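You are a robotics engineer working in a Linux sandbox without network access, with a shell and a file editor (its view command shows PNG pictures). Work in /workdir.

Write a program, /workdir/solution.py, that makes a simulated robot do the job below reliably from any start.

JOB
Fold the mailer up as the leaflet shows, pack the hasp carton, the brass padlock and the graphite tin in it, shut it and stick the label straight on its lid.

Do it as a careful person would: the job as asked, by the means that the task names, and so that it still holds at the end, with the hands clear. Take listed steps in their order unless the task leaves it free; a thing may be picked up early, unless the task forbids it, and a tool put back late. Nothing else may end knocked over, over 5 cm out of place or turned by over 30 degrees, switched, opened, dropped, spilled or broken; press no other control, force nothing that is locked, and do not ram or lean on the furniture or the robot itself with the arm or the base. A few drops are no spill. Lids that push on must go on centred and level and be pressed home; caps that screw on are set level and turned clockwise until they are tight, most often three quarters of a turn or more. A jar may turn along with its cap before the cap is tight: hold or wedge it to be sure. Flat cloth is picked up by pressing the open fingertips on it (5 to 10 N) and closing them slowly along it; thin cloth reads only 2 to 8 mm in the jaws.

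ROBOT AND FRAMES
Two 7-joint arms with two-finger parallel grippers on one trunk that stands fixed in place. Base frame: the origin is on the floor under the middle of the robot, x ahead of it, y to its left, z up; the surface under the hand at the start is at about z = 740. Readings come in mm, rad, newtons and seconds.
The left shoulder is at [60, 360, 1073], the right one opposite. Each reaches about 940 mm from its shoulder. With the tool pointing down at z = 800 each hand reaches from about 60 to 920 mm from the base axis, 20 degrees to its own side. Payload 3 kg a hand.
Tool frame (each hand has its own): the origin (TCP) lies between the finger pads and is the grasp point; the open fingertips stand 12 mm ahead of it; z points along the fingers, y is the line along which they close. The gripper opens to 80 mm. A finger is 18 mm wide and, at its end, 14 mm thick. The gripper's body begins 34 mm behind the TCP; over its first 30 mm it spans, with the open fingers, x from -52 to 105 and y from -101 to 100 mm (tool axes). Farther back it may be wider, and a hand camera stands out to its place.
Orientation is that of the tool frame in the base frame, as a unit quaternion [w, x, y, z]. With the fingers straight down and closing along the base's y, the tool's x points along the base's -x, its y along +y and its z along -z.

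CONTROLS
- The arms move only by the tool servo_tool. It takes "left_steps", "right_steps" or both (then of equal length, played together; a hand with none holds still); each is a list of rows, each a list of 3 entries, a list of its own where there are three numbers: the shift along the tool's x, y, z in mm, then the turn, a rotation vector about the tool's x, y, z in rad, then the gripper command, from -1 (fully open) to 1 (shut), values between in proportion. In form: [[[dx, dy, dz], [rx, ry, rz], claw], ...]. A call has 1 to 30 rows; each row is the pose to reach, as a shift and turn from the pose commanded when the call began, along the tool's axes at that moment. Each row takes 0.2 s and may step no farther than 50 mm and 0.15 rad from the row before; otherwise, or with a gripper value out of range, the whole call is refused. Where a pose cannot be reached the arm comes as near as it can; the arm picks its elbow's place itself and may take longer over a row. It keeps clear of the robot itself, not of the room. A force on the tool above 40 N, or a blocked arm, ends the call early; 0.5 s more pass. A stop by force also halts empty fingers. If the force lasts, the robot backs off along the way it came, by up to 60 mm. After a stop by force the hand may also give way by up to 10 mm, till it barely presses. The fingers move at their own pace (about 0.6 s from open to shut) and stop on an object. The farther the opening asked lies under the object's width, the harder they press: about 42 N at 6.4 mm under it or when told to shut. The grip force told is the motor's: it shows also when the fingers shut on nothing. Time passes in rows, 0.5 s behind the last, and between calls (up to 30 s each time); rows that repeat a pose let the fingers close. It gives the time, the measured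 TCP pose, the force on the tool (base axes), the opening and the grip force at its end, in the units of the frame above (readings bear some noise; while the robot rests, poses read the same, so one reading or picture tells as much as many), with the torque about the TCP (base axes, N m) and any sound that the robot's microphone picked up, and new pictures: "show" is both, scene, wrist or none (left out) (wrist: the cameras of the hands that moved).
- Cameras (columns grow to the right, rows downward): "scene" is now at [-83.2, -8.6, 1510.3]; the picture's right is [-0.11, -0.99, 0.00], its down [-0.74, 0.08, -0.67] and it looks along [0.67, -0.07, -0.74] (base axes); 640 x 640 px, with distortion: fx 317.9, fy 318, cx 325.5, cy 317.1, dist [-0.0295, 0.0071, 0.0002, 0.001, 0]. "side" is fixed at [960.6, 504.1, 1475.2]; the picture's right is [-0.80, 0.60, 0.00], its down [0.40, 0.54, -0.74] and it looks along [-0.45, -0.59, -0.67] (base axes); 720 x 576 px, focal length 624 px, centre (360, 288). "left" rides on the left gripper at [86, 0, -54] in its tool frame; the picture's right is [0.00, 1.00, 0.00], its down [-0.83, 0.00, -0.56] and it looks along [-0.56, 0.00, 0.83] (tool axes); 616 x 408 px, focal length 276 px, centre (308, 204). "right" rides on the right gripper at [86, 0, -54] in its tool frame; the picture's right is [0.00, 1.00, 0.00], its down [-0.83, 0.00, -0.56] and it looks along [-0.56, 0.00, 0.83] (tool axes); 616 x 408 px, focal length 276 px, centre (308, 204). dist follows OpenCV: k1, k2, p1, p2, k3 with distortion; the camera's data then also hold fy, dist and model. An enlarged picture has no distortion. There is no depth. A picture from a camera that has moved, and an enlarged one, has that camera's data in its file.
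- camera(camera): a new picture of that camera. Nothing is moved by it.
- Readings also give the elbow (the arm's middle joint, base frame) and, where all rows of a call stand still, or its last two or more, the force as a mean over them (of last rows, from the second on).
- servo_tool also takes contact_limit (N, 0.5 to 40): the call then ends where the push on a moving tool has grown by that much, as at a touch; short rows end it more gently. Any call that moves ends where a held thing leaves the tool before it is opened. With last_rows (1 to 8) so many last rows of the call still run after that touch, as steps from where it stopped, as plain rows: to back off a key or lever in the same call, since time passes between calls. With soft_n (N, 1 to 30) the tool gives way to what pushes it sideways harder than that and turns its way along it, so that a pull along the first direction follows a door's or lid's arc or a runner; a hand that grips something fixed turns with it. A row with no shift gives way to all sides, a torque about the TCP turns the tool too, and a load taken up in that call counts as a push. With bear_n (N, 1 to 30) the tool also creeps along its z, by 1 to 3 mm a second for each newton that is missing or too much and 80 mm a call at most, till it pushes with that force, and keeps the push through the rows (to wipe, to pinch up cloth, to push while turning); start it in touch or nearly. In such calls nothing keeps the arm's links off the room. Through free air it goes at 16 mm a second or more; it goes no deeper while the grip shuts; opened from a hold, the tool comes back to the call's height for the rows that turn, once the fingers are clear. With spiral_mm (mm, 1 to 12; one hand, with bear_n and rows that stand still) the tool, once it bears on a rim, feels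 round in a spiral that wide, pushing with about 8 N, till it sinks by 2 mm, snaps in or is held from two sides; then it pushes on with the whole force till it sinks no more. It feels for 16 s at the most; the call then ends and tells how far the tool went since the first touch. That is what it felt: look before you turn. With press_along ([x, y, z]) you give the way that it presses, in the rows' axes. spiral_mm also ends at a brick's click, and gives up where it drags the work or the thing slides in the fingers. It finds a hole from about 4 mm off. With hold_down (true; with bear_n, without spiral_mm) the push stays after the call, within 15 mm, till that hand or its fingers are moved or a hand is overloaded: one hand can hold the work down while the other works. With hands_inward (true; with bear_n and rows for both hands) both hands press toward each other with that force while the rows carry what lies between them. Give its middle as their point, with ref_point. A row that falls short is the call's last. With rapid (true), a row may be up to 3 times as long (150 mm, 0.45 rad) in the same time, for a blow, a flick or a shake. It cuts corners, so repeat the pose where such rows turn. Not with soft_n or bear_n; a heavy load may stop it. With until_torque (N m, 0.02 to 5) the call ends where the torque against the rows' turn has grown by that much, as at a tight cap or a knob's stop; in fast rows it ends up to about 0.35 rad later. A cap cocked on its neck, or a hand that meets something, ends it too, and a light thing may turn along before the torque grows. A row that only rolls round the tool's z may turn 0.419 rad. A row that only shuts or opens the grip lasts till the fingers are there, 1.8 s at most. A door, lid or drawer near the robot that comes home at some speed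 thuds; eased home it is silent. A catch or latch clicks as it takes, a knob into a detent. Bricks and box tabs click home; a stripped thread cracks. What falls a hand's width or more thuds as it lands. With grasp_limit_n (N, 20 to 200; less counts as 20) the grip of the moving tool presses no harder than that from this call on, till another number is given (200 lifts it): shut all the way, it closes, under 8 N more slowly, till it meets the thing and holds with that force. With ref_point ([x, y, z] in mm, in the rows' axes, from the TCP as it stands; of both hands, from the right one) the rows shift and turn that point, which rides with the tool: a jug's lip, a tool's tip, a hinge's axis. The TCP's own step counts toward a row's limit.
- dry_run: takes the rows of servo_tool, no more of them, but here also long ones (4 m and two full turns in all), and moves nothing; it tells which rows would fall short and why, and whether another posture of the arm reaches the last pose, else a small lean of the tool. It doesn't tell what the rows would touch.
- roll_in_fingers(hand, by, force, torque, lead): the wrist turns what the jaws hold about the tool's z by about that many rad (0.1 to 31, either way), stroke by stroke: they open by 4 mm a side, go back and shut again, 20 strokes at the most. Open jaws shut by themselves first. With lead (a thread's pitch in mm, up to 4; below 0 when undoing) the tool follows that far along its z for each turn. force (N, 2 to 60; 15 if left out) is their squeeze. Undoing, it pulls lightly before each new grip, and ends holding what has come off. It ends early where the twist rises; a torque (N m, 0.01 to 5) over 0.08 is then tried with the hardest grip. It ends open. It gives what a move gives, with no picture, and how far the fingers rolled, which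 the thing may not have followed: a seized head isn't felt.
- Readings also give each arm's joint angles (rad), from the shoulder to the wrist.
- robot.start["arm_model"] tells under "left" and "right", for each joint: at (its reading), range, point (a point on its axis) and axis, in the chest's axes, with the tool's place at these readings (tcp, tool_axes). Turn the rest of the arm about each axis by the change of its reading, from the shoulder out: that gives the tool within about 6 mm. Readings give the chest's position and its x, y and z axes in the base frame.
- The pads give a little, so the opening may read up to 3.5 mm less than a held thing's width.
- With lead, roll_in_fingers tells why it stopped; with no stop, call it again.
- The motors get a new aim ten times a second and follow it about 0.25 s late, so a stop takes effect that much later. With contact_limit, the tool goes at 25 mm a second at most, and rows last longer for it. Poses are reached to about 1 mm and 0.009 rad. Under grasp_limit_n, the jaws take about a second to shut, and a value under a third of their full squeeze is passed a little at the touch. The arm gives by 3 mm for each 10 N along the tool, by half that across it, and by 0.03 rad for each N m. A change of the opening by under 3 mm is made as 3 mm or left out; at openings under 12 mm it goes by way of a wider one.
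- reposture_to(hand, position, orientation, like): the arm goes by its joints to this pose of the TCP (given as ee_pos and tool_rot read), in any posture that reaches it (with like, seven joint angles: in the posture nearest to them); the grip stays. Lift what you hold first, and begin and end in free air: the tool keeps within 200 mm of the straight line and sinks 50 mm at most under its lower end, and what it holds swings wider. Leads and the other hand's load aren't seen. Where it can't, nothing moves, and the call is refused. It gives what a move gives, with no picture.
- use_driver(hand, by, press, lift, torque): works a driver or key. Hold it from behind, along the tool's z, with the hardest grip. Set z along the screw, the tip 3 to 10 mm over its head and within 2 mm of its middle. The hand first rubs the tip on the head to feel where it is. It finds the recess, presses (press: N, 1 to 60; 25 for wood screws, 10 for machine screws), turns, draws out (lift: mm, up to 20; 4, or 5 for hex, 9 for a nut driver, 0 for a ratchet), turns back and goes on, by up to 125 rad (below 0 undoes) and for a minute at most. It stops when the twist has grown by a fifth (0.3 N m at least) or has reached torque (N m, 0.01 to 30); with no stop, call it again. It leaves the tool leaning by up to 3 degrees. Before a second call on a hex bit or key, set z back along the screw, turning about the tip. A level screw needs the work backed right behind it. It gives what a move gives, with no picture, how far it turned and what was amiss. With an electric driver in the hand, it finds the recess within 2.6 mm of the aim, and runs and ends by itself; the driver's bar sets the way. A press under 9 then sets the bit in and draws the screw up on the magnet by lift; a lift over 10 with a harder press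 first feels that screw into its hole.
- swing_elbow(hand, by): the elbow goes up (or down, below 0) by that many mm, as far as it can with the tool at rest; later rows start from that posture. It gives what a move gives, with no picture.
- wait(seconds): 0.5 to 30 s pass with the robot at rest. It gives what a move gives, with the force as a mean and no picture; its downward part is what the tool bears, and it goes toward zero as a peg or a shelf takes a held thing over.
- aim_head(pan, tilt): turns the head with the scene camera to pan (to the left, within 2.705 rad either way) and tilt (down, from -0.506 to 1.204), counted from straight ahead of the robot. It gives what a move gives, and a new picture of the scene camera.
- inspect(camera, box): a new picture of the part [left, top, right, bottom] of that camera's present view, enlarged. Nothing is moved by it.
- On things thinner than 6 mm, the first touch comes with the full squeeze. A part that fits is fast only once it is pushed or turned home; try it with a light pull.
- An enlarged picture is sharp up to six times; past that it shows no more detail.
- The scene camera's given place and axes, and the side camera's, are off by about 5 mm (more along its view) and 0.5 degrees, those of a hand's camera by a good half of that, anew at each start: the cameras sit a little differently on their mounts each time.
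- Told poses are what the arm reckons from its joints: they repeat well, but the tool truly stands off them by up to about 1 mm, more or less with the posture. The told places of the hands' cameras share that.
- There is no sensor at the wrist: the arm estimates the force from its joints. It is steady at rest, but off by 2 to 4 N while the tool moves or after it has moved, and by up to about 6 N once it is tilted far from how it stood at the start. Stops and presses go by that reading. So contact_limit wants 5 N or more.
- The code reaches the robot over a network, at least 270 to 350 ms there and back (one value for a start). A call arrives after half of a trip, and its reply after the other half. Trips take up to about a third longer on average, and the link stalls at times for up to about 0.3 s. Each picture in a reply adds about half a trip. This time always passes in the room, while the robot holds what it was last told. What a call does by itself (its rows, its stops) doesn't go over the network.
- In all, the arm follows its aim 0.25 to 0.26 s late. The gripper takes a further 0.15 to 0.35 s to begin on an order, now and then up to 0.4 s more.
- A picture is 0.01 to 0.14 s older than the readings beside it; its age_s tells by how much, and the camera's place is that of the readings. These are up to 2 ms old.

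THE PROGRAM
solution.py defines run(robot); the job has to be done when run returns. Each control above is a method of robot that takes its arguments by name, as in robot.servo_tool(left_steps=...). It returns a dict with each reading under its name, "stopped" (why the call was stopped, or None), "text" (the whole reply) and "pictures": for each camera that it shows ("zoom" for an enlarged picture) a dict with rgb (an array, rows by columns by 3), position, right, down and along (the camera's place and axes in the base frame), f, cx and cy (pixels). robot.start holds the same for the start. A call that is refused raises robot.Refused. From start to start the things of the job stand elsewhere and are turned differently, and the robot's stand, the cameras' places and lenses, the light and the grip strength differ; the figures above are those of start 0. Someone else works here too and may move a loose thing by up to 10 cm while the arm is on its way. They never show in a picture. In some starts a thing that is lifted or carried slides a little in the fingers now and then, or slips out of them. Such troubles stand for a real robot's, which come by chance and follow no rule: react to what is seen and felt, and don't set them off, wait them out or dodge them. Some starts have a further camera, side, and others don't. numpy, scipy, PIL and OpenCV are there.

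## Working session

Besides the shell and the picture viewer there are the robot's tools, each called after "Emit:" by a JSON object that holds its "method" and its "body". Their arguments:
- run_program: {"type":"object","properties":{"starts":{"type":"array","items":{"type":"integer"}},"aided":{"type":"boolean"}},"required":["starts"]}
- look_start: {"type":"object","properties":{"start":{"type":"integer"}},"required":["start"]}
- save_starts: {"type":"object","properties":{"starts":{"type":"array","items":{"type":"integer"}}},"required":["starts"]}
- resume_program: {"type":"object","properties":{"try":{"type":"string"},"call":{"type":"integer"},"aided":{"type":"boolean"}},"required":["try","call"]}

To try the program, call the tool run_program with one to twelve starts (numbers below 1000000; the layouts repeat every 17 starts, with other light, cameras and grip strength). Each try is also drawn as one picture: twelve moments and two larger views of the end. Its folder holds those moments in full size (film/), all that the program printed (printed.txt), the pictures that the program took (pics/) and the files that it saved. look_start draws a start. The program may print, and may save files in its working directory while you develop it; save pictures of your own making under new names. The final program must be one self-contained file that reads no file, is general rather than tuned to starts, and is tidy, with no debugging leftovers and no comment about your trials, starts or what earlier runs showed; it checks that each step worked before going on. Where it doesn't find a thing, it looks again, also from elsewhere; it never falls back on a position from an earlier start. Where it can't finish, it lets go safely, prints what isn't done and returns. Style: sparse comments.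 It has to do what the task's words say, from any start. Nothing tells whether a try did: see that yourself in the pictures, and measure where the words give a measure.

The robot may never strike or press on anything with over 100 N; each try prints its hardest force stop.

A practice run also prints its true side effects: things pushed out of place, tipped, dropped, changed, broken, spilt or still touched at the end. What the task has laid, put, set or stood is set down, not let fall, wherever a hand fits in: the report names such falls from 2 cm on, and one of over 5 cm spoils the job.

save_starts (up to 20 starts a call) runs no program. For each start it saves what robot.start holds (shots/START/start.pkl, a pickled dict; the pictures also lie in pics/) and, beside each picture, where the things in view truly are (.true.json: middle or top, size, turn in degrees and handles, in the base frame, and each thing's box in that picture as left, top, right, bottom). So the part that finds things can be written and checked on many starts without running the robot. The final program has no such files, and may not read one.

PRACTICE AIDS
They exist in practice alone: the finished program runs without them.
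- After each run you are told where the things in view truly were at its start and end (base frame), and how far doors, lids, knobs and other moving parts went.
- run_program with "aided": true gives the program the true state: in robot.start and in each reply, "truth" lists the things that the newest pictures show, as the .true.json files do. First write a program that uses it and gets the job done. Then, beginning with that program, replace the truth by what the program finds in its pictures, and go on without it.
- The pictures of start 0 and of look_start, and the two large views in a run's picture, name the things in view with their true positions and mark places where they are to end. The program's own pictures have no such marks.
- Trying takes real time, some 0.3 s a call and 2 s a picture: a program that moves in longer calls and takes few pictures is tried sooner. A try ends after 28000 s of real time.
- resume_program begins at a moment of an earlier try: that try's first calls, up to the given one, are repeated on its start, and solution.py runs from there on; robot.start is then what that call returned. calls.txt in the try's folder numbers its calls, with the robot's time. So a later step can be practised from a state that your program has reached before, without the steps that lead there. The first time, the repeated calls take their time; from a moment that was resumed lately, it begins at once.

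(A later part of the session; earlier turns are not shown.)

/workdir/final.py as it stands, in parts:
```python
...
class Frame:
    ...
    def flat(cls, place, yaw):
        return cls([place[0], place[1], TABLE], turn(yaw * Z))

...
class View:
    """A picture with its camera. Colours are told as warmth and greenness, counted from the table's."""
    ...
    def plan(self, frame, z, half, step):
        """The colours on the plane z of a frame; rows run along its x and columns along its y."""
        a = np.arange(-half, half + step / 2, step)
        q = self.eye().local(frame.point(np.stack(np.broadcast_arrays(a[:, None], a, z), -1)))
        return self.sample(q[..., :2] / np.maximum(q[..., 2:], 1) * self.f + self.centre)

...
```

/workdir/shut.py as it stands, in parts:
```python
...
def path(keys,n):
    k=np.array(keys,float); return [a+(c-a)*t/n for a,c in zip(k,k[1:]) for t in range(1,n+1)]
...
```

```bash
cd /workdir && ./sm 063 220; ./lv 063_start13 478 520 200; ls runs/063_start13/pics | tail -20
```

```text
## runs/063_start0: == FAILED lock the right wall
stopped in row 9 (left hand): the force on the tool passed its limit at 40 N (the readings are from after the stop); the commanded pose is now the measured one
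the mailer is not to be seen as expected
the mailer is not to be seen as expected
the mailer is not to be seen as expected
the mailer is not to be seen as expected
the mailer is not to be seen as expected
== FAILED lock the right wall
== end [440.0, -70.0, 788.0] 10 56 LFE=85 RFE=85 ROW=45 RWT=8 label [  65.9 -317.3   76. ] -25 hasp  [165.5 339.4  17. ] -4 brass [ 97.  348.5  17. ] 77 graph [237.1 330.9  17. ] -7
  fit[210] look:738<approach:831<clamp_ears:1020 len 256 share 0.22 moved 18 0.3s err [ 70.9 -10.7 -46.5] -8.9 tilt 0/56 FW=80/65 LOW=-5/1 BAD
  fit[214] look:742<approach:831<clamp_ears:1020 len 180 share 0.25 moved 18 0.3s err [ -4.7 -25.  -46.5] 43.9 tilt 0/56 FW=80/65 BAD
  fit[220] look:738<approach:831<clamp_ears:1020 len 240 share 0.19 moved 15 0.3s err [ 65.  -12.4 -46.5] -7.7 tilt 0/56  BAD
## runs/063_start7: == FAILED crease the left wall
the mailer slipped in the fingers
stopped in row 4 (right hand): the force on the tool passed its limit at 48 N (the readings are from after the stop); the commanded pose is now the measured one
stopped in row 4 (right hand): the force on the tool passed its limit at 48 N (the readings are from after the stop); the commanded pose is now the measured one
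== FAILED crease the left wall
== end [468.0, -125.0, 741.0] 6 0 RFE=84 ROW=52 RWT=46 RIW=64 label [ 104.9 -264.4   76. ] -34 hasp  [122.9 317.9  17. ] -32 brass [180.  277.7  17. ] 49 graph [ 63.8 358.3  17. ] -35
  fit[230] look_in_hand:757<tip:871<crease_side:1006 len 1744 share 0.95 moved 15 0.3s err [-0.3 -0.5  0.3] 3.6 tilt 27/27 LFE=85/74 RWT=89/68 RIW=90/101 BAD
## runs/063_start13: == FAILED take the label
the mailer slipped in the fingers
the mailer slipped in the fingers
the label is no longer where it was seen
the label is no longer where it was seen
the label is no longer where it was seen
== FAILED take the label
== end [494.0, -6.0, 741.0] 0 0 LLW=89 LOW=90 LWT=83 LIW=96 RLW=89 ROW=90 RWT=84 RIW=96 label [ 126. -211.   76.] -34 hasp  [  0. -47.  11.] 89 brass [-11.  46.  11.] -1 graph [ 3. -3. 11.] -8
 fit[481] shut:1195 len 1785 share 1.00 moved 1 0.3s err [-1.3 0. 0.5] -0.4 LWT=91/83 LIW=90/96 RWT=90/84 RIW=90/96
== 16 take the label call 481 t895 real 1678
 label[482] scene [618.9 -216. ] err [-1.5 0.2] 0.1
 .[484] t904 take_label:1222 F 3 1 w 60.3 31.8 | [494, -6, 741] 0 0 BW=90 L=91 RFE=90 RBE=90 RLW=89 ROW=90 RWT=84 RIW=96
 label[485] right None 
the label is no longer where it was seen
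 .[486] t906 withdraw:815<clear_hands:821 F 1 1 w 60.3 31.8 | [494, -6, 741] 0 0 LOW=90 LWT=83 RFE=90 RBE=90 RLW=89 ROW=90 RWT=84 RIW=96
 fit[491] look:738 len 1783 share 1.00 moved 0 0.3s err [-1.2 0.1 0.5] -0.4 LWT=91/83 LIW=90/96 RWT=90/84 RIW=90/96
 label[492] scene [618.9 -216.1] err [-1.4 0.2] 0.3
 .[494] t920 take_label:1222 F 3 3 w 60.3 31.8 | [494, -6, 741] 0 0 BW=90 L=91 RFE=90 RBE=90 RLW=89 ROW=90 RWT=84 RIW=96
 label[495] right None 
the label is no longer where it was seen
 .[496] t923 withdraw:815<clear_hands:821 F 3 2 w 60.3 31.8 | [494, -6, 741] 0 0 LOW=90 LWT=83 RFE=90 RBE=90 RLW=89 ROW=90 RWT=84 RIW=96
 fit[501] look:738 len 1783 share 1.00 moved 0 0.3s err [-1.3 0.1 0.5] -0.4 LWT=91/83 LIW=90/96 RWT=90/84 RIW=90/96
 label[502] scene None 
 .[503] t935 search_label:1210<take_label:1218 F 3 2 w 60.3 31.8 | [494, -6, 741] 0 0 LFE=90 LBE=90 LLW=89 LOW=90 LWT=83 LIW=96 RBE=90 RWT=84
 label[504] right None 
 label[505] scene [619.2 -215.8] err [-1.3 0.6] 0
 .[508] t943 take_label:1222 F 1 5 w 60.3 31.8 | [494, -6, 741] 0 0 BW=90 L=91 RFE=90 RBE=90 RLW=89 ROW=90 RWT=84 RIW=96
 label[509] right None 
the label is no longer where it was seen
 .[510] t946 withdraw:815<clear_hands:821 F 2 3 w 60.3 31.8 | [494, -6, 741] 0 0 LOW=90 LWT=83 RFE=90 RBE=90 RLW=89 ROW=90 RWT=84 RIW=96
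== FAILED take the label
== end [494, -6, 741] 0 0 LLW=89 LOW=90 LWT=83 LIW=96 RLW=89 ROW=90 RWT=84 RIW=96 label [126. -211. 76.] -34 hasp [0. -47. 11.] 89 brass [-11. 46. 11.] -1 graph [3. -3. 11.] -8
545_zoom.json
545_zoom.png
546_zoom.json
546_zoom.png
550_zoom.json
550_zoom.png
554_zoom.json
554_zoom.png
555_zoom.json
555_zoom.png
556_zoom.json
556_zoom.png
557_zoom.json
557_zoom.png
559_zoom.json
559_zoom.png
560_zoom.json
560_zoom.png
564_zoom.json
564_zoom.png
```

```bash
cd /workdir && ls runs/063_start13/pics | grep png | tail -26 | tr '\n' ' '; cat runs/063_start13/calls.txt | sed -n '480,512p' | cut -c1-150; cat tmp/t3.py
```

```text
488_zoom.png 489_zoom.png 490_zoom.png 503_zoom.png 504_zoom.png 505_zoom.png 509_zoom.png 510_zoom.png 511_zoom.png 533_zoom.png 534_zoom.png 535_zoom.png 536_zoom.png 539_zoom.png 543_zoom.png 544_zoom.png 545_zoom.png 546_zoom.png 550_zoom.png 554_zoom.png 555_zoom.png 556_zoom.png 557_zoom.png 559_zoom.png 560_zoom.png 564_zoom.png 480 896.0 s inspect
481 896.5 s inspect
482 897.4 s inspect
483 901.6 s reposture_to
484 903.7 s servo_tool
485 904.0 s inspect
486 906.1 s servo_tool
487 907.9 s servo_tool
488 911.9 s reposture_to
489 912.2 s inspect
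490 912.7 s inspect
491 913.3 s inspect
492 914.1 s inspect
493 918.3 s reposture_to
494 920.5 s servo_tool
495 920.9 s inspect
496 922.9 s servo_tool
497 925.3 s servo_tool
498 930.1 s reposture_to
499 930.4 s inspect
500 931.0 s inspect
501 931.5 s inspect
502 932.3 s inspect
503 934.6 s servo_tool
504 935.0 s inspect
505 935.6 s inspect
506 937.0 s servo_tool
507 940.0 s reposture_to
508 942.9 s servo_tool
509 943.2 s inspect
510 946.0 s servo_tool
511 948.4 s servo_tool
512 953.1 s reposture_to
import sys; sys.path.insert(0,'/workdir/tmp')
from t1 import *
np.set_printoptions(precision=2,suppress=True,linewidth=200)
ims=[]; P=[]
for i in (0,2,10,12,14,100,103,111):
    S=pickle.load(open(f'shots/{i}/start.pkl','rb')); T=lib0.truths(i); e=E()
    V=View('left',S['pictures']['left'],e); L0=Frame.flat(T['hasp carton']['centre'],T['hasp carton']['yaw']-3)
    p=V.plan(L0,22,115,1)[55:-55]
    keep=V.colours; V.colours=np.float32(S['pictures']['left']['rgb']); rgb=V.plan(L0,22,115,1)[55:-55]
    g=lambda a,lo,hi:cv2.applyColorMap(np.uint8(np.clip((a-lo)/(hi-lo),0,1)*255),cv2.COLORMAP_TURBO)
    ims.append(np.vstack([np.uint8(rgb[...,::-1]),g(p[...,0],-1.5,2.5),g(p[...,1],-.3,.9)])); P.append(p.reshape(-1,3))
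P=np.concatenate(P); H=np.histogram2d(P[:,1],P[:,0],(300,920),((-.4,.8),(-1.8,2.8)))[0]
H=cv2.applyColorMap(np.uint8(np.clip(np.log1p(H[::-1])*90,0,255)),cv2.COLORMAP_INFERNO)
for w in np.arange(-1.5,2.8,.5): x=int((w+1.8)*200); cv2.line(H,(x,0),(x,299),(90,90,90)); cv2.putText(H,f'{w}',(x,295),0,.4,(255,255,255))
for w in np.arange(-.2,.8,.2): y=int((.8-w)*250); cv2.line(H,(0,y),(919,y),(90,90,90)); cv2.putText(H,f'{w:.1f}',(0,y),0,.4,(255,255,255))
A=np.hstack(ims); cv2.imwrite('tmp/a.png',np.vstack([A,cv2.resize(H,(A.shape[1],500))]))
```

```bash
cd /workdir && ./mont 3 500 'runs/063_start13/pics/53[69]_zoom.png' 'runs/063_start13/pics/55[4-7]_zoom.png'; python3 - <<'E'
import pickle,json
print(open('/workdir/runs/063_start13/pics/539_zoom.json').read())
S=pickle.load(open('/workdir/runs/063_start13/state16.pkl','rb')) if 0 else None
E
```

```text
{"position": [548.2, -168.3, 1006.0], "right": [0.5558, 0.8314, 0.0031], "down": [0.6865, -0.461, 0.5622], "along": [0.4688, -0.3103, -0.827], "f": 379.3, "cx": 310.7, "cy": 280.2, "age_s": 0.046}
```

View /workdir/tmp/a.png

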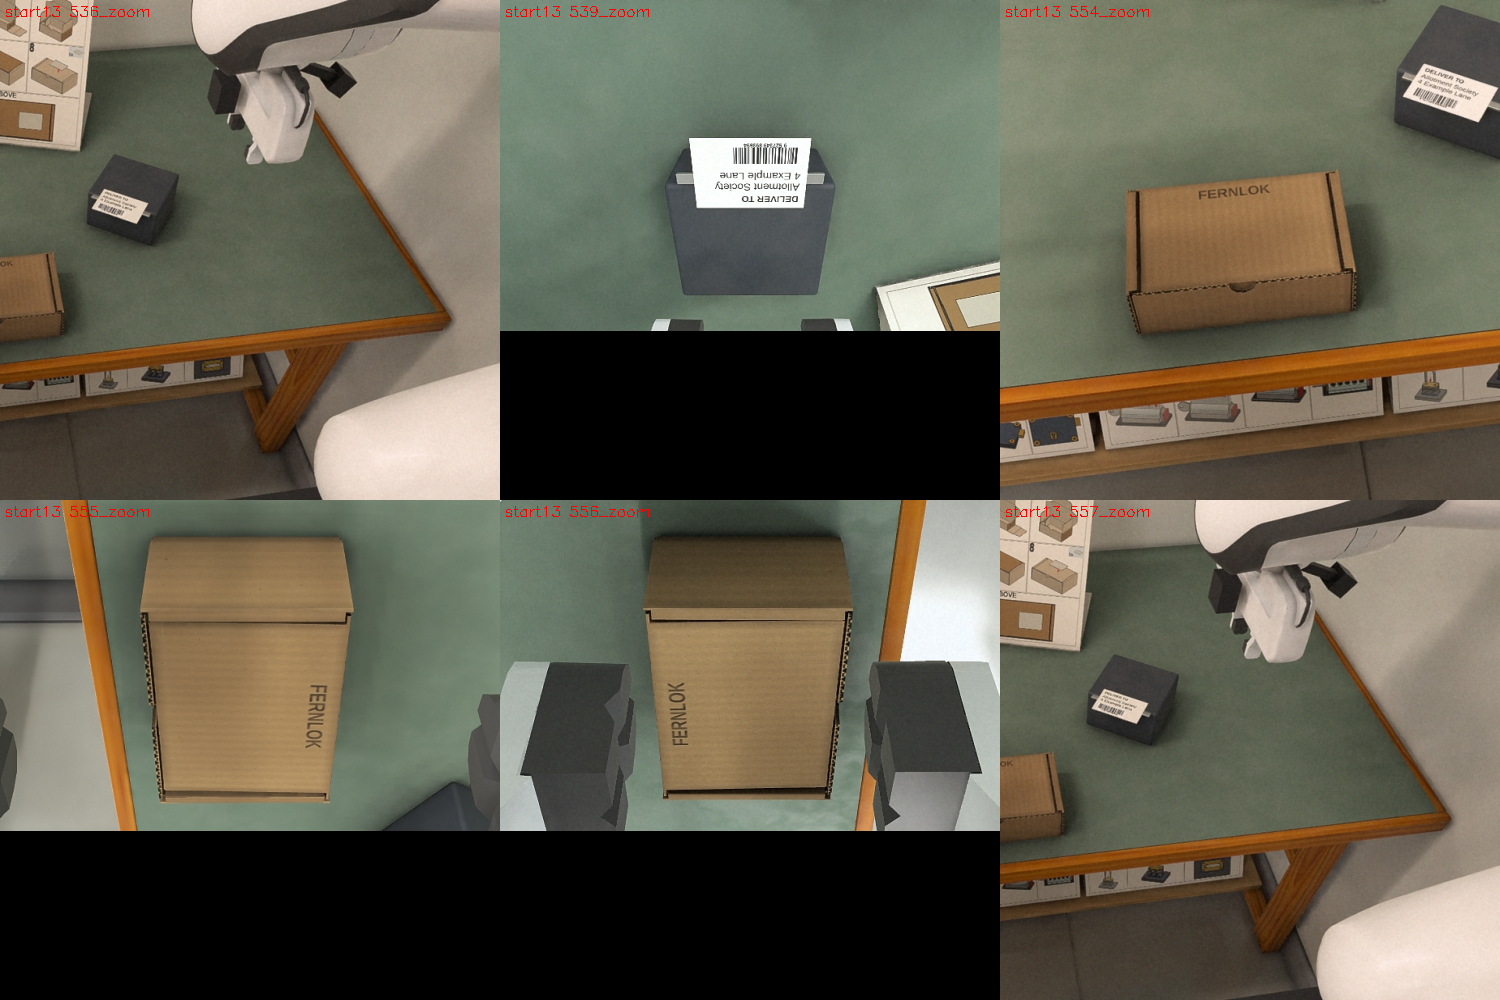

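```bash
cd /workdir && cat > tmp/lv0.py <<'E'
import sys,pickle,json,glob,cv2,numpy as np
sys.path.insert(0,'/workdir')
import final as fi
from final import *
np.set_printoptions(precision=2,suppress=True,linewidth=200)
class E: pass
def eyes_of(run,i):
    S=pickle.load(open(f'/workdir/runs/{run}/state{i}.pkl','rb')); e=E(); vars(e).update(S['eyes']); return e,S
def pic(run,n,kind='zoom'):
    p=json.load(open(f'/workdir/runs/{run}/pics/{n:03d}_{kind}.json')); p['rgb']=cv2.imread(f'/workdir/runs/{run}/pics/{n:03d}_{kind}.png')[...,::-1].copy(); return p
E
python3 - <<'E'
import sys; sys.path.insert(0,'/workdir/tmp')
from lv0 import *
e,S=eyes_of('063_start13',16); print(e.table)
p=pic('063_start13',539); V=View('right',p,e); G=Frame.flat((618.9,-216),-34)
pl=V.plan(G,76,110,.5)
for n,(x,y) in dict(label=(-20,30),label2=(20,-30),feeder=(60,0),table=(-80,0),steel=(0,44)).items():
    print(n,pl[int((x+110)*2),int((y+110)*2)])
print(p['rgb'][190,280],p['rgb'][100,100], p['rgb'][300,300])
E
```

```text
{'scene': array([0.13, 0.12, 0.  ]), 'left': array([0.02, 0.14, 0.  ]), 'right': array([-0.01,  0.13,  0.  ])}
label [-0.   -0.12  5.55]
label2 [-0.   -0.12  5.56]
feeder [-0.09 -0.11  4.48]
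table [0.   0.01 4.84]
steel [ 0.03 -0.1   5.15]
[249 254 255] [119 138 125] [75 81 84]
```

```bash
cd /workdir && grep '^== ' runs/063_start13/log.txt | cut -c1-60 | tr '\n' ';'; echo; ./lv 063_start13 96 200 230 | grep -v ' wait '
```

```text
== 0 find the flat mailer call 0 t0 real 0;== 1 fold the front wall call 26 t40 real 37;== 2 fold the back wall call 66 t118 real 135;== 3 fold the left ears call 100 t183 real 283;== 4 fold the right ears call 206 t374 real 779;== 5 crease the right wall call 241 t440 real 922;== 6 lock the right wall call 255 t466 real 993;== 7 crease the left wall call 291 t540 real 1089;== 8 lock the left wall call 317 t582 real 1192;== 9 crease the tuck flap call 338 t622 real 1311;== 10 pack the hasp carton call 358 t654 real 1395;== 11 pack the brass padlock call 376 t687 real 1426;== 12 pack the graphite tin call 394 t717 real 1458;== 13 fold the left wing call 412 t750 real 1491;== 14 fold the right wing call 432 t792 real 1546;== 15 shut the lid call 452 t835 real 1602;== 16 take the label call 481 t895 real 1678;== FAILED take the label;== end [494.0, -6.0, 741.0] 0 0 LLW=89 LOW=90 LWT=83 LIW=96 ;
 fit[100] fold_back:962 len 3075 share 0.96 moved 2 0.3s err [-0.8 -0.2 0.5] 0.6 
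== 3 fold the left ears call 100 t183 real 283
 .[102] t189 approach:830<hold:855 F 3 2 w 59.7 49.8 | [496, -6, 741] -1 0 FW=80 BW=75 L=-17 RWT=5
 fit[105] approach:831<hold:855 len 2330 share 0.99 moved 0 0.3s err [-0.8 -0.2 0.5] 0.5 
 .[106] t192 hold:856<fold_ears:967 F 3 2 w 59.7 49.8 | [496, -6, 741] -1 0 FW=80 BW=75 L=-17 RWT=5
 .[107] t195 hold:857<fold_ears:967 F 3 2 w 59.7 3 | [497, -6, 742] -1 0 FW=80 BW=74 L=-17 RWT=5
 .[108] t196 hold:860<fold_ears:967 F 2 4 w 59.7 3 | [496, -5, 742] 0 0 FW=90 BW=73 L=-17 RWT=5
 fit[111] hold:862<fold_ears:967 len 1620 share 0.97 moved 2 0.2s err [-0.8 -0.3 -0.5] -0.2 
 .[113] t202 tip:870<fold_ears:976 F 2 2 w 59.7 3 | [496, -20, 800] 0 23 FW=89 BW=73 L=-17 ROW=2 RWT=14 RIW=7
 fit[116] look_in_hand:757<tip:871<fold_ears:976 len 1488 share 0.94 moved 8 0.3s err [-0.4 -0.3 -0.4] -0.1 tilt 23/23 RWT=6/14
 .[117] t209 fold_ears:977 F 2 2 w 0 3 | [497, -22, 798] 0 22 FW=90 BW=78 LBE=146 ROW=2 RWT=14
 .[119] t217 fold_ears:979 F 3 4 w 79.8 3 | [496, -21, 797] 0 22 FW=90 BW=73 ROW=2 RWT=13 RIW=7
 fit[122] look_in_hand:757<still_in_hand:992<fold_ears:982 len 900 share 0.91 moved 10 0.3s err [-1.6 -1.3 0.4] 0.1 tilt 23/22 ROW=10/2 RWT=1/13
 .[123] t223 fold_ears:983 F 4 1 w 79.8 3 | [496, -22, 796] 0 22 FW=90 LFE=151 LBE=84 ROW=2 RWT=12 RIW=7
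 .[125] t230 fold_ears:985 F 2 2 w 79.8 3 | [496, -22, 796] 0 22 FW=90 LFE=88 ROW=2 RWT=12 RIW=7
 fit[130] look_in_hand:757<still_in_hand:992<fold_ears:989 len 1398 share 0.95 moved 13 0.3s err [-0.8 0.1 0.3] -0.4 tilt 22/22 ROW=9/2 RWT=2/12
the mailer slipped in the fingers
 .[131] t242 let_go:884<clear_hands:822 F 2 2 w 79.8 3 | [496, -5, 742] 0 0 FW=80 BW=72 L=-16 LFE=88 RWT=5
 .[132] t244 withdraw:813<let_go:885 F 2 1 w 79.8 22.8 | [497, -5, 741] 0 0 FW=80 BW=72 L=-16 LFE=88 RWT=5
 .[133] t245 withdraw:815<let_go:885 F 2 1 w 79.8 22.8 | [497, -5, 741] 0 0 FW=80 BW=72 L=-16 LFE=88 RWT=5
 fit[138] look:738 len 3116 share 0.97 moved 0 0.3s err [-1.4 -0.5 0.5] -0.2 
 .[140] t257 approach:830<hold:855 F 3 2 w 79.8 49.8 | [497, -5, 741] 0 0 FW=80 BW=72 L=-16 LFE=88 RWT=5
 fit[143] approach:831<hold:855 len 2379 share 0.98 moved 0 0.3s err [-1.4 -0.4 0.5] -0.2 
 .[144] t260 hold:856<fold_ears:967 F 1 3 w 79.8 49.8 | [497, -5, 741] 0 0 FW=80 BW=72 L=-16 LFE=88 RWT=5
 .[145] t262 hold:857<fold_ears:967 F 2 2 w 79.8 3 | [496, -5, 742] 0 0 FW=80 BW=72 L=-16 LFE=88 RWT=5
 .[146] t264 hold:860<fold_ears:967 F 2 1 w 79.8 3 | [493, -5, 742] 0 0 FW=90 BW=72 L=-16 LFE=88 RWT=5
 fit[149] hold:862<fold_ears:967 len 1712 share 0.96 moved 2 0.3s err [-0.4 -0.1 -0.5] 0.4 
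 .[151] t270 tip:870<fold_ears:976 F 2 3 w 79.8 3 | [494, -19, 801] 0 24 FW=90 BW=71 L=-16 LFE=88 ROW=2 RWT=15 RIW=7
 fit[154] look_in_hand:757<tip:871<fold_ears:976 len 1542 share 0.96 moved 6 0.3s err [-0.7 -0.4 -0.2] 0.3 tilt 24/24 RWT=6/15
 .[155] t277 fold_ears:977 F 3 4 w 0 3 | [494, -20, 799] 0 23 FW=90 BW=69 LFE=88 LBE=141 ROW=2 RWT=14
 .[157] t285 fold_ears:979 F 2 3 w 79.5 3 | [494, -20, 798] 0 22 FW=90 BW=68 LFE=88 ROW=2 RWT=14 RIW=6
 fit[160] look_in_hand:757<still_in_hand:992<fold_ears:982 len 870 share 0.91 moved 12 0.3s err [-0. 0.7 -1.3] 0.2 tilt 23/22 ROW=10/2 RWT=2/14
 .[161] t291 fold_ears:983 F 3 2 w 79.8 3 | [494, -20, 797] 0 22 FW=90 LFE=149 LBE=84 ROW=2 RWT=13 RIW=7
 .[163] t298 fold_ears:985 F 5 1 w 79.5 3 | [494, -20, 797] 0 22 FW=90 LFE=89 ROW=2 RWT=13 RIW=7
 fit[168] look_in_hand:757<still_in_hand:992<fold_ears:989 len 1357 share 0.96 moved 12 0.3s err [-1. 0. -0.4] 0.2 tilt 22/22 ROW=9/2 RWT=2/13
the mailer slipped in the fingers
 .[169] t311 let_go:884<clear_hands:822 F 2 2 w 79.5 3 | [495, -5, 742] 0 0 FW=80 BW=68 L=-16 LFE=88 RWT=5
 .[170] t313 withdraw:813<let_go:885 F 2 1 w 79.5 22.8 | [495, -5, 741] 0 0 FW=80 BW=68 L=-16 LFE=88 RWT=5
 .[171] t315 withdraw:815<let_go:885 F 3 1 w 79.5 22.8 | [495, -5, 741] 0 0 FW=80 BW=68 L=-16 LFE=88 RWT=5
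 fit[176] look:738 len 3103 share 0.97 moved 2 0.3s err [-1.5 -0.5 0.5] -0.1 
 .[178] t325 approach:830<hold:855 F 4 3 w 79.5 49.8 | [495, -5, 741] 0 0 FW=80 BW=68 L=-16 LFE=88 RWT=5
 fit[181] approach:831<hold:855 len 2352 share 0.96 moved 0 0.3s err [-1.5 -0.3 0.5] -0.1 
 .[182] t328 hold:856<fold_ears:967 F 3 2 w 79.5 49.8 | [495, -5, 741] 0 0 FW=80 BW=68 L=-16 LFE=88 RWT=5
 .[183] t330 hold:857<fold_ears:967 F 3 2 w 79.5 3 | [494, -5, 742] 0 0 FW=80 BW=68 L=-16 LFE=88 RWT=5
 .[184] t332 hold:860<fold_ears:967 F 3 2 w 79.5 3 | [495, -5, 742] 0 0 FW=90 BW=68 L=-16 LFE=88 RWT=5
 fit[187] hold:862<fold_ears:967 len 1686 share 0.96 moved 0 0.3s err [-0.9 -0.1 -0.5] -0.2 
 .[189] t338 tip:870<fold_ears:976 F 3 3 w 79.5 3 | [495, -20, 802] 0 24 FW=90 BW=68 L=-16 LFE=88 ROW=2 RWT=15 RIW=7
 fit[192] look_in_hand:757<tip:871<fold_ears:976 len 1485 share 0.95 moved 4 0.3s err [-1. -0.4 -0.3] -0 tilt 24/24 RWT=7/15
 .[193] t345 fold_ears:977 F 3 2 w 0 3 | [495, -21, 800] 0 23 FW=90 BW=67 LFE=88 LBE=139 ROW=2 RWT=14
 .[195] t353 fold_ears:979 F 2 2 w 80.1 3 | [495, -21, 800] 0 23 FW=90 BW=66 LFE=88 ROW=2 RWT=14 RIW=7
 fit[198] look_in_hand:757<still_in_hand:992<fold_ears:982 len 841 share 0.89 moved 9 0.3s err [-0.2 0.6 -1.8] -0.2 tilt 23/23 ROW=9/2 RWT=2/14
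 .[199] t359 fold_ears:983 F 3 3 w 80.1 3 | [494, -20, 799] 0 23 FW=90 LFE=149 LBE=84 ROW=2 RWT=13 RIW=8
```

```bash
cd /workdir && grep '^== ' runs/063_start0/log.txt | cut -c1-50 | tr '\n' ';'; echo; grep -n 'row 9' runs/063_start0/log.txt | cut -c1-200; ./lv 063_start0 26 75 200 | grep -v ' wait '; ./lv 063_start0 185 204 200
```

```text
== 0 find the flat mailer call 0 t0 real 0;== 1 fold the front wall call 26 t40 real 36;== 2 fold the back wall call 87 t153 real 160;== 3 fold the left ears call 121 t220 real 332;== 4 fold the right ears call 151 t276 real 486;== 5 crease the right wall call 186 t343 real 629;== 6 lock the right wall call 200 t370 real 699;== FAILED lock the right wall;== end [440.0, -70.0, 788.0] 10 56 LFE=85 RFE=85 R;
27:  ![35] t55 serv push_to_edge:904<fold_front:912 F 3 5 w 9.9 0.0 stopped in row 9 (left hand): the force on the tool passed its limit at 40 N (the readings | [438.0, -34.0, 742.0] 12 0 
28:stopped in row 9 (left hand): the force on the tool passed its limit at 40 N (the readings are from after the stop); the commanded pose is now the measured one
 .[29] t48 approach:830<push_to_edge:900 F 2 2 w 0 0 | [459, -24, 741] 19 0 
 fit[32] approach:831<push_to_edge:900 len 2628 share 0.94 moved 0 0.2s err [-0.2 0.2 0.5] 0.1 
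 .[33] t51 push_to_edge:902<fold_front:912 F 1 3 w 0 0 | [459, -24, 741] 19 0 
 .[34] t53 push_to_edge:903<fold_front:912 F 1 11 w 0 0 | [459, -24, 741] 19 0 
 ![35] t55 push_to_edge:904<fold_front:912 F 3 5 w 9.9 0 stopped in row 9 (left hand): the force on the tool passed its limit at 40 N (the readings | [438, -34, 742] 12 0 
stopped in row 9 (left hand): the force on the tool passed its limit at 40 N (the readings are from after the stop); the commanded pose is now the measured one
 .[36] t57 withdraw:813<clear_hands:821 F 2 3 w 29.9 0 | [434, -35, 742] 14 0 
 .[37] t59 withdraw:815<clear_hands:821 F 2 3 w 29.9 0 | [434, -35, 742] 14 0 
 .[39] t63 withdraw:813<clear_hands:821 F 1 2 w 29.9 20 | [430, -35, 742] 12 0 
 .[40] t64 withdraw:815<clear_hands:821 F 1 1 w 29.9 20 | [430, -35, 742] 12 0 
 fit[45] look:738 len 2667 share 0.98 moved 43 0.3s err [-0.6 0.7 -0.5] 0.5 
 .[50] t81 approach:830<push_to_edge:900 F 2 4 w 0 0 | [430, -35, 742] 12 0 
 fit[53] approach:831<push_to_edge:900 len 2136 share 0.96 moved 1 0.2s err [-0.3 0.2 -0.5] 0.5 
 .[54] t84 push_to_edge:902<fold_front:912 F 1 2 w 0 0 | [430, -35, 742] 12 0 
 .[55] t86 push_to_edge:903<fold_front:912 F 2 5 w 0 0 | [430, -35, 742] 12 0 
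 .[56] t89 push_to_edge:904<fold_front:912 F 2 7 w 0 0 | [414, -33, 742] 0 0 
 .[57] t91 push_to_edge:906<fold_front:912 F 1 2 w 0 0 | [414, -33, 742] 0 0 
 fit[60] push_to_edge:908<fold_front:912 len 2138 share 0.95 moved 2 0.2s err [0. 0.3 -0.5] -0 
 .[61] t95 withdraw:813<clear_hands:821 F 1 2 w 20 0 | [414, -33, 742] 0 0 
 .[62] t97 withdraw:815<clear_hands:821 F 2 2 w 20 0 | [414, -33, 742] 0 0 
 .[64] t100 withdraw:813<clear_hands:821 F 1 1 w 20 20 | [414, -33, 742] 0 0 
 .[65] t102 withdraw:815<clear_hands:821 F 1 4 w 20 20 | [414, -33, 742] 0 0 
 .[70] t116 approach:830<fold_front:919 F 3 3 w 80.1 80.1 | [414, -33, 742] 0 0 
 fit[73] approach:831<fold_front:919 len 1656 share 0.96 moved 0 0.2s err [0.2 0.6 -0.5] -0 
 .[74] t119 fold_front:923 F 3 3 w 80.1 80.1 | [414, -33, 742] 0 0 
 ![75] t120 fold_front:924 F 3 19 w 80.1 80.1 | [414, -33, 741] 0 0 
 fit[186] look_in_hand:757<still_in_hand:992<fold_ears:989 len 1472 share 0.96 moved 7 0.3s err [-0.4 0.3 -0.2] -1.6 tilt 27/26 
== 5 crease the right wall call 186 t343 real 629
 fit[190] look_in_hand:757<tip:871<crease_side:1006 len 1899 share 0.97 moved 6 0.3s err [-0.1 0.3 -0.1] -1.5 tilt 26/26 LBE=92/84
 .[191] t353 crease_side:1006 F 1 3 w 2.6 19.5 | [494, -59, 800] 0 26 FW=87 BW=72 LFE=85 LBE=84 LOW=12 LWT=7 LIW=6 RWT=8
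 .[192] t357 crease_side:1008 F 3 1 w 2.6 19.5 | [495, -72, 742] 0 0 FW=89 LFE=85 LBE=84 RFE=89 RBE=88 ROW=87 RWT=13 RIW=6
 .[193] t360 wait wait:180<crease_side:1010 F 2 1 w 2.6 19.5 | [495, -72, 742] 0 0 FW=89 LFE=85 LBE=84 RFE=89 RBE=88 ROW=87 RWT=13 RIW=6
 .[194] t362 crease_side:1011 F 2 1 w 2.6 19.5 | [495, -71, 742] 0 0 FW=89 BW=72 LFE=85 LBE=84 ROW=45 RWT=8
 .[195] t364 withdraw:815<crease_side:1012 F 2 2 w 2.6 19.5 | [495, -72, 742] 0 0 FW=89 BW=72 LFE=85 LBE=84 RFE=85
 fit[200] crease_side:1013 len 1375 share 0.96 moved 2 0.3s err [0.2 0.5 -0.5] 0.2 
== 6 lock the right wall call 200 t370 real 699
 .[201] t373 let_go:884<clamp_ears:1019 F 1 1 w 2.6 19.5 | [494, -72, 742] 0 0 FW=80 BW=72 L=-18 LFE=85 LBE=84 RFE=85
 .[202] t375 withdraw:813<let_go:885 F 2 1 w 22.6 19.5 | [503, -72, 742] 0 1 FW=80 BW=71 LFE=85 LBE=84 RFE=85 ROW=45
 .[203] t377 withdraw:815<let_go:885 F 2 1 w 22.6 19.5 | [440, -70, 788] 10 56 FW=65 BW=69 LFE=85 LBE=84 RFE=85 ROW=45
```

```bash
cd /workdir && grep '^== ' runs/063_start7/log.txt | cut -c1-50 | tr '\n' ';'; echo; ./lv 063_start7 178 250 200 | grep -v ' wait '; echo; ./lv 063_start13 255 291 200;  ./lv 063_start13 317 338 200
```

```text
== 0 find the flat mailer call 0 t0 real 0;== 1 fold the front wall call 25 t35 real 33;== 2 fold the back wall call 65 t114 real 133;== 3 fold the left ears call 99 t178 real 282;== 4 fold the right ears call 129 t233 real 442;== 5 crease the right wall call 164 t302 real 594;== 6 lock the right wall call 178 t327 real 655;== 7 crease the left wall call 214 t397 real 747;== FAILED crease the left wall;== end [468.0, -125.0, 741.0] 6 0 RFE=84 ROW=52 RW;
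 fit[178] crease_side:1013 len 1443 share 0.95 moved 2 0.3s err [-1. -1.2 -0.5] 0.2 
== 6 lock the right wall call 178 t327 real 655
 .[179] t330 let_go:884<clamp_ears:1019 F 3 3 w 2.9 19.9 | [463, -100, 742] 0 0 FW=80 BW=73 L=-18 LFE=84 LBE=83 RFE=85
 .[180] t332 withdraw:813<let_go:885 F 1 3 w 22.8 19.9 | [463, -101, 741] 0 0 FW=80 BW=73 L=-18 LFE=84 LBE=83 RFE=84
 .[181] t334 withdraw:815<let_go:885 F 3 4 w 22.8 19.9 | [463, -101, 741] 0 0 FW=80 BW=73 L=-18 LFE=84 LBE=83 RFE=84
 .[185] t344 approach:830<clamp_ears:1020 F 6 3 w 79.7 19.9 | [463, -101, 741] 0 0 FW=80 BW=73 L=-18 LFE=84 LBE=83
 fit[188] approach:831<clamp_ears:1020 len 2020 share 0.96 moved 1 0.3s err [-0.5 0.2 0.5] 0.2 
 .[189] t347 clamp_ears:1021<lock_side:1029 F 6 3 w 79.7 19.9 | [463, -101, 741] 0 0 FW=80 BW=73 L=-18 LFE=84 LBE=83 RFE=84
 ![190] t352 clamp_ears:1023<lock_side:1029 F 14 3 w 49.4 19.9 | [463, -101, 741] 0 0 FW=87 BW=89 L=-18 LFE=84 LBE=84
 ![192] t357 approach:830<lock_side:1040 F 15 2 w 49.4 19.9 | [463, -101, 741] 0 0 FW=87 BW=89 L=-18 LFE=84 LBE=84
 fit[195] approach:831<lock_side:1040 len 1826 share 0.99 moved 0 0.3s err [-0.5 0.1 0.5] 0.4 
 ![196] t363 lock_side:1041 F 14 6 w 49.4 34.8 | [463, -101, 742] 0 0 LFE=85 LBE=85 RFE=90 RBE=90 ROW=90 RWT=26 RIW=13
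 ![197] t367 lock_side:1044 F 13 2 w 49.4 41.3 | [462, -100, 741] 0 0 LFE=87 LBE=88 RFE=90 RBE=90 ROW=90 RWT=99 RIW=21
 ![198] t369 lock_side:1046 F 13 2 w 49.4 32.4 | [462, -99, 741] 0 0 LFE=88 LBE=89 RFE=90 RBE=90 ROW=90 RWT=99 RIW=46
 ![199] t371 lock_side:1046 F 13 7 w 49.4 26.2 | [462, -99, 741] 0 0 LFE=89 LBE=90 RFE=90 RBE=90 ROW=90 RWT=99 RIW=59
 .[200] t372 lock_side:1046 F 11 7 w 49.4 23.3 | [463, -101, 741] 1 0 LFE=86 LBE=87 RFE=90 RBE=90 ROW=90 RWT=86 RIW=77
 ![201] t374 lock_side:1046 F 13 5 w 49.4 17.5 | [462, -101, 741] 1 0 LFE=84 LBE=85 RFE=90 RBE=90 ROW=90 RWT=73 RIW=97
 ![202] t376 lock_side:1046 F 7 1 w 49.7 9.1 stopped in row 5 (right hand): the held thing left the tool; the commanded pose is now the | [462, -101, 742] 0 0 LFE=84 LBE=83 RFE=90 RBE=90 ROW=90 RWT=72
 .[203] t378 lock_side:1046 F 7 4 w 49.7 9.1 | [462, -101, 741] 0 0 LFE=83 LBE=83 RFE=90 RBE=90 ROW=90 RWT=72 RIW=109
 ![204] t379 lock_side:1047 F 7 2 w 49.7 9.1 stopped in row 3 (right hand): the force on the tool changed by as much as was asked; the | [462, -101, 742] 0 0 LFE=83 LBE=83 RFE=90 RBE=90 ROW=90 RWT=72 
 .[205] t381 lock_side:1048 F 6 4 w 49.7 9.1 | [463, -104, 742] 1 0 LFE=75 LBE=78 RFE=90 RBE=90 ROW=90 RWT=71 RIW=109
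 .[206] t382 lock_side:1053 F 6 4 w 49.7 9.1 | [463, -105, 742] 1 0 FW=88 BW=89 LFE=74 LBE=77 RFE=90 RBE=90 ROW=90 RWT=71 RIW=109
 .[207] t384 lock_side:1054 F 5 2 w 49.7 24.2 | [463, -99, 741] 1 0 LFE=74 LBE=77 RFE=90 RBE=90 ROW=90 RWT=70 RIW=109
 fit[214] lock_side:1058 len 2101 share 0.96 moved 2 0.3s err [-1. -0. 0.5] -0.4 LFE=85/74 LBE=84/77 RWT=90/70
== 7 crease the left wall call 214 t397 real 747
 .[216] t404 approach:830<hold:855 F 2 4 w 49.7 50.2 | [463, -99, 741] 1 0 FW=86 BW=89 L=-18 LFE=74 RFE=90 RBE=90 ROW=90 RWT=70 RIW=109
 fit[219] approach:831<hold:855 len 1757 share 0.96 moved 0 0.3s err [-1. -0. 0.5] -0.5 LFE=85/74 RWT=90/70 RIW=90/109
 .[220] t408 hold:856<crease_side:999 F 2 2 w 49.7 50.2 | [463, -99, 741] 1 0 FW=86 BW=89 L=-18 LFE=74 RFE=90 RBE=90 ROW=90 RWT=70 RIW=109
 .[221] t410 hold:857<crease_side:999 F 2 2 w 49.7 2.9 | [461, -98, 742] 1 0 FW=90 BW=88 L=-18 LFE=74 RFE=90 RBE=90 ROW=90 RWT=70 RIW=109
 .[222] t411 hold:860<crease_side:999 F 2 2 w 49.7 2.9 | [463, -100, 742] 0 0 FW=90 BW=88 L=-18 LFE=74 RFE=90 RBE=90 ROW=90 RWT=70 RIW=109
 fit[225] hold:862<crease_side:999 len 1478 share 0.97 moved 2 0.3s err [-0.9 -0.5 -0.5] 0.4 LFE=85/74 RWT=90/70 RIW=90/109
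 .[227] t418 tip:870<crease_side:1006 F 1 3 w 49.7 2.9 | [462, -111, 796] 0 27 FW=83 BW=82 L=-18 LFE=74 RFE=90 RBE=90 ROW=90 RWT=70 RIW=109
 fit[230] look_in_hand:757<tip:871<crease_side:1006 len 1744 share 0.95 moved 15 0.3s err [-0.3 -0.5 0.3] 3.6 tilt 27/27 LFE=85/74 RWT=89/68 RIW=90/101 BAD
the mailer slipped in the fingers
 .[232] t425 let_go:884<clear_hands:822 F 1 2 w 49.7 2.9 | [463, -101, 742] 0 0 FW=89 BW=82 L=-18 LFE=74 RFE=89 RBE=89 ROW=89 RWT=74 RIW=96
 .[233] t427 withdraw:813<let_go:885 F 1 3 w 49.7 22.8 | [464, -114, 741] 5 0 FW=82 BW=82 L=-18 LFE=74 RFE=89 RBE=89 ROW=87 RWT=66 RIW=76
 .[234] t429 withdraw:815<let_go:885 F 1 2 w 49.7 22.8 | [464, -116, 741] 6 0 FW=80 BW=77 L=-18 LFE=74 RFE=85 RBE=83 ROW=52 RWT=53 RIW=61
 fit[238] look:738 len 1828 share 0.86 moved 23 0.3s err [-0.8 -0.6 0.5] -0.2 RFE=90/85 RBE=90/83 ROW=90/52 RWT=90/53 RIW=90/61
 .[241] t440 approach:830<hold:855 F 1 2 w 49.7 49.9 | [464, -116, 741] 6 0 FW=80 BW=77 L=-18 LFE=74 RFE=85 RBE=83 ROW=52 RWT=53 RIW=61
 fit[244] approach:831<hold:855 len 1280 share 0.84 moved 1 0.3s err [-1. -0.2 0.5] -0.4 FW=90/80 LFE=85/74 RFE=90/85 RBE=91/83 ROW=89/52 RWT=90/53 RIW=90/61
 ![245] t444 hold:856<crease_side:999 F 1 4 w 49.7 49.9 stopped in row 4 (right hand): the force on the tool passed its limit at 48 N (the reading | [467, -120, 741] 6 0 FW=80 BW=78 L=-18 LFE=74 RFE=8
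stopped in row 4 (right hand): the force on the tool passed its limit at 48 N (the readings are from after the stop); the commanded pose is now the measured one
 .[247] t447 withdraw:815<clear_hands:821 F 1 4 w 49.7 49.9 | [467, -120, 741] 6 0 FW=80 BW=77 L=-18 RFE=84 RBE=83 ROW=52 RWT=48 RIW=64

 fit[255] crease_side:1013 len 1385 share 0.98 moved 1 0.3s err [-0.6 0.2 -0.5] 0.1 
== 6 lock the right wall call 255 t466 real 993
 .[256] t470 let_go:884<clamp_ears:1019 F 1 1 w 3 20.1 | [494, -4, 742] 0 0 FW=80 BW=71 L=-16 LFE=88 LBE=83 RFE=83
 .[257] t472 withdraw:813<let_go:885 F 1 1 w 22.8 20.1 | [494, -4, 741] 0 0 FW=80 BW=71 L=-16 LFE=88 LBE=83 RFE=83
 .[258] t473 withdraw:815<let_go:885 F 1 1 w 22.8 20.1 | [494, -4, 741] 0 0 FW=80 BW=71 L=-16 LFE=88 LBE=83 RFE=83
 .[262] t486 approach:830<clamp_ears:1020 F 3 3 w 79.8 20.1 | [494, -4, 741] 0 0 FW=80 BW=71 L=-16 LFE=88 LBE=83
 fit[265] approach:831<clamp_ears:1020 len 2305 share 0.98 moved 1 0.3s err [-0.8 -0.2 0.5] 0.1 
 .[266] t489 clamp_ears:1021<lock_side:1029 F 2 3 w 79.8 20.1 | [494, -4, 741] 0 0 FW=80 BW=71 L=-16 LFE=88 LBE=83 RFE=83
 .[267] t493 clamp_ears:1023<lock_side:1029 F 9 3 w 49.5 20.1 | [494, -4, 741] 0 0 FW=89 BW=87 L=-16 LFE=87 LBE=83
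 .[269] t498 approach:830<lock_side:1040 F 9 2 w 49.5 20.1 | [494, -4, 741] 0 0 FW=89 BW=87 L=-16 LFE=88 LBE=84
 fit[272] approach:831<lock_side:1040 len 1889 share 0.98 moved 0 0.3s err [-0.9 0.1 0.5] 0.1 
 .[273] t504 lock_side:1041 F 10 5 w 49.5 34.8 | [494, -4, 743] 0 1 LFE=89 LBE=85 RFE=90 RBE=90 ROW=90 RWT=25 RIW=13
 .[274] t509 lock_side:1044 F 9 3 w 49.5 41.7 | [494, -2, 741] 0 0 LFE=92 LBE=88 RFE=90 RBE=90 ROW=90 RWT=99 RIW=24
 .[275] t511 lock_side:1046 F 9 1 w 49.5 32.1 | [494, -3, 741] 0 0 LFE=92 LBE=88 RFE=90 RBE=90 ROW=90 RWT=99 RIW=50
 .[276] t513 lock_side:1046 F 8 8 w 49.5 26.1 | [494, -3, 741] 0 0 LFE=91 LBE=88 RFE=90 RBE=90 ROW=90 RWT=99 RIW=60
 .[277] t514 lock_side:1046 F 9 9 w 49.5 24.6 | [494, -5, 741] 0 0 LFE=88 LBE=84 RFE=90 RBE=90 ROW=90 RWT=90 RIW=71
 .[278] t516 lock_side:1046 F 7 9 w 49.5 17.4 | [494, -7, 741] 0 0 LFE=84 LBE=80 RFE=90 RBE=90 ROW=90 RWT=72 RIW=99
 ![279] t518 lock_side:1046 F 2 1 w 49.8 10.2 heard: click, click stopped in row 4 (right hand): the held thing left the tool; the commanded pose is now the | [494, -6, 741] 0 0 LFE=85 LBE=80 RFE=90 R
 .[280] t519 lock_side:1046 F 1 4 w 49.8 10.5 | [495, -5, 742] 1 0 LFE=86 LBE=81 RFE=90 RBE=90 ROW=90 RWT=80 RIW=99
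 ![281] t521 lock_side:1047 F 2 2 w 49.8 10.2 stopped in row 5 (right hand): the force on the tool changed by as much as was asked; the | [495, -4, 741] 1 0 LFE=86 LBE=82 RFE=90 RBE=90 ROW=90 RWT=83 R
 .[282] t523 lock_side:1048 F 4 3 w 49.8 9.6 | [495, -10, 745] 1 2 LFE=79 LBE=76 LOW=2 RFE=90 RBE=90 ROW=90 RWT=83 RIW=97
 .[283] t524 lock_side:1053 F 2 1 w 49.8 9.3 | [496, -9, 747] 0 2 FW=89 BW=88 LFE=79 LBE=75 RFE=90 RBE=90 ROW=90 RWT=83 RIW=97
 .[284] t526 lock_side:1054 F 4 2 w 49.8 24.3 | [495, -4, 741] 0 0 LFE=79 LBE=75 RFE=90 RBE=90 ROW=90 RWT=83 RIW=96
 fit[291] lock_side:1058 len 2606 share 0.98 moved 2 0.3s err [-0.8 0.3 0.5] 0.5 LBE=83/75 RWT=90/83
== 7 crease the left wall call 291 t540 real 1089
 fit[317] crease_side:1013 len 1375 share 0.99 moved 0 0.3s err [-0.7 -0. -0.5] 0.2 RWT=90/84 RIW=90/96
== 8 lock the left wall call 317 t582 real 1192
 .[319] t588 approach:830<lock_side:1040 F 1 2 w 19.8 3 | [493, -5, 742] 0 0 FW=90 BW=88 RFE=90 RBE=90 ROW=90 RWT=84 RIW=96
 fit[322] approach:831<lock_side:1040 len 1454 share 0.99 moved 0 0.2s err [-0.4 -0.2 -0.5] 0.3 RWT=90/84 RIW=90/96
 .[323] t595 lock_side:1041 F 4 3 w 34.2 3 | [494, -5, 742] 0 0 FW=90 LFE=90 LBE=90 LOW=90 LWT=25 LIW=13 RFE=90 ROW=90 RWT=84 RIW=96
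 .[324] t599 lock_side:1044 F 4 3 w 42.6 3 | [493, -5, 742] 0 0 FW=90 LFE=90 LBE=90 LOW=90 LWT=99 LIW=19 RFE=90 ROW=90 RWT=84 RIW=96
 .[325] t601 lock_side:1046 F 1 2 w 32.1 3 | [493, -5, 742] 0 0 FW=90 LFE=90 LBE=90 LOW=90 LWT=99 LIW=45 RFE=90 ROW=90 RWT=84 RIW=96
 .[326] t603 lock_side:1046 F 5 2 w 26.1 3 | [493, -5, 741] 0 0 FW=90 LFE=90 LBE=90 LOW=90 LWT=99 LIW=59 RFE=90 ROW=90 RWT=84 RIW=96
 .[327] t605 lock_side:1046 F 2 3 w 25.2 3 | [493, -4, 742] 0 0 FW=90 LFE=90 LBE=90 LOW=90 LWT=92 LIW=68 RFE=90 ROW=90 RWT=84 RIW=96
 .[328] t607 lock_side:1046 F 4 3 w 16.5 3 | [493, -4, 741] 0 0 FW=90 LFE=90 LBE=90 LOW=90 LWT=71 LIW=102 RFE=90 ROW=90 RWT=84 RIW=96
 ![329] t608 lock_side:1046 F 2 3 w 13.5 3 heard: click, click stopped in row 4 (left hand): the held thing left the tool; the commanded pose is now the | [493, -5, 742] 0 0 FW=90 LFE=90 LBE=90 LOW=90
 .[330] t610 lock_side:1046 F 3 2 w 10.8 3 | [493, -6, 742] 0 0 FW=90 LFE=90 LBE=90 LOW=90 LWT=81 LIW=98 RFE=90 ROW=90 RWT=84 RIW=96
 ![331] t612 lock_side:1047 F 2 1 w 11.1 3 stopped in row 5 (left hand): the force on the tool changed by as much as was asked; the c | [493, -6, 742] 0 0 FW=90 LFE=90 LBE=90 LOW=90 LWT=82 LIW=97 RFE=
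 .[332] t614 lock_side:1048 F 6 5 w 9.6 3 | [493, -3, 744] 0 1 FW=90 LFE=90 LBE=90 LOW=90 LWT=83 LIW=97 RFE=90 ROW=90 RWT=84 RIW=96
 .[333] t616 lock_side:1054 F 3 2 w 24.6 3 | [493, -5, 742] 0 0 FW=90 LOW=90 LWT=83 LIW=96 RFE=90 RBE=90 ROW=90 RWT=84 RIW=96
 fit[338] lock_side:1058 len 1259 share 1.00 moved 2 0.3s err [-1. -1.2 -0.5] 0 RWT=90/84 RIW=90/96
== 9 crease the tuck flap call 338 t622 real 1311
```

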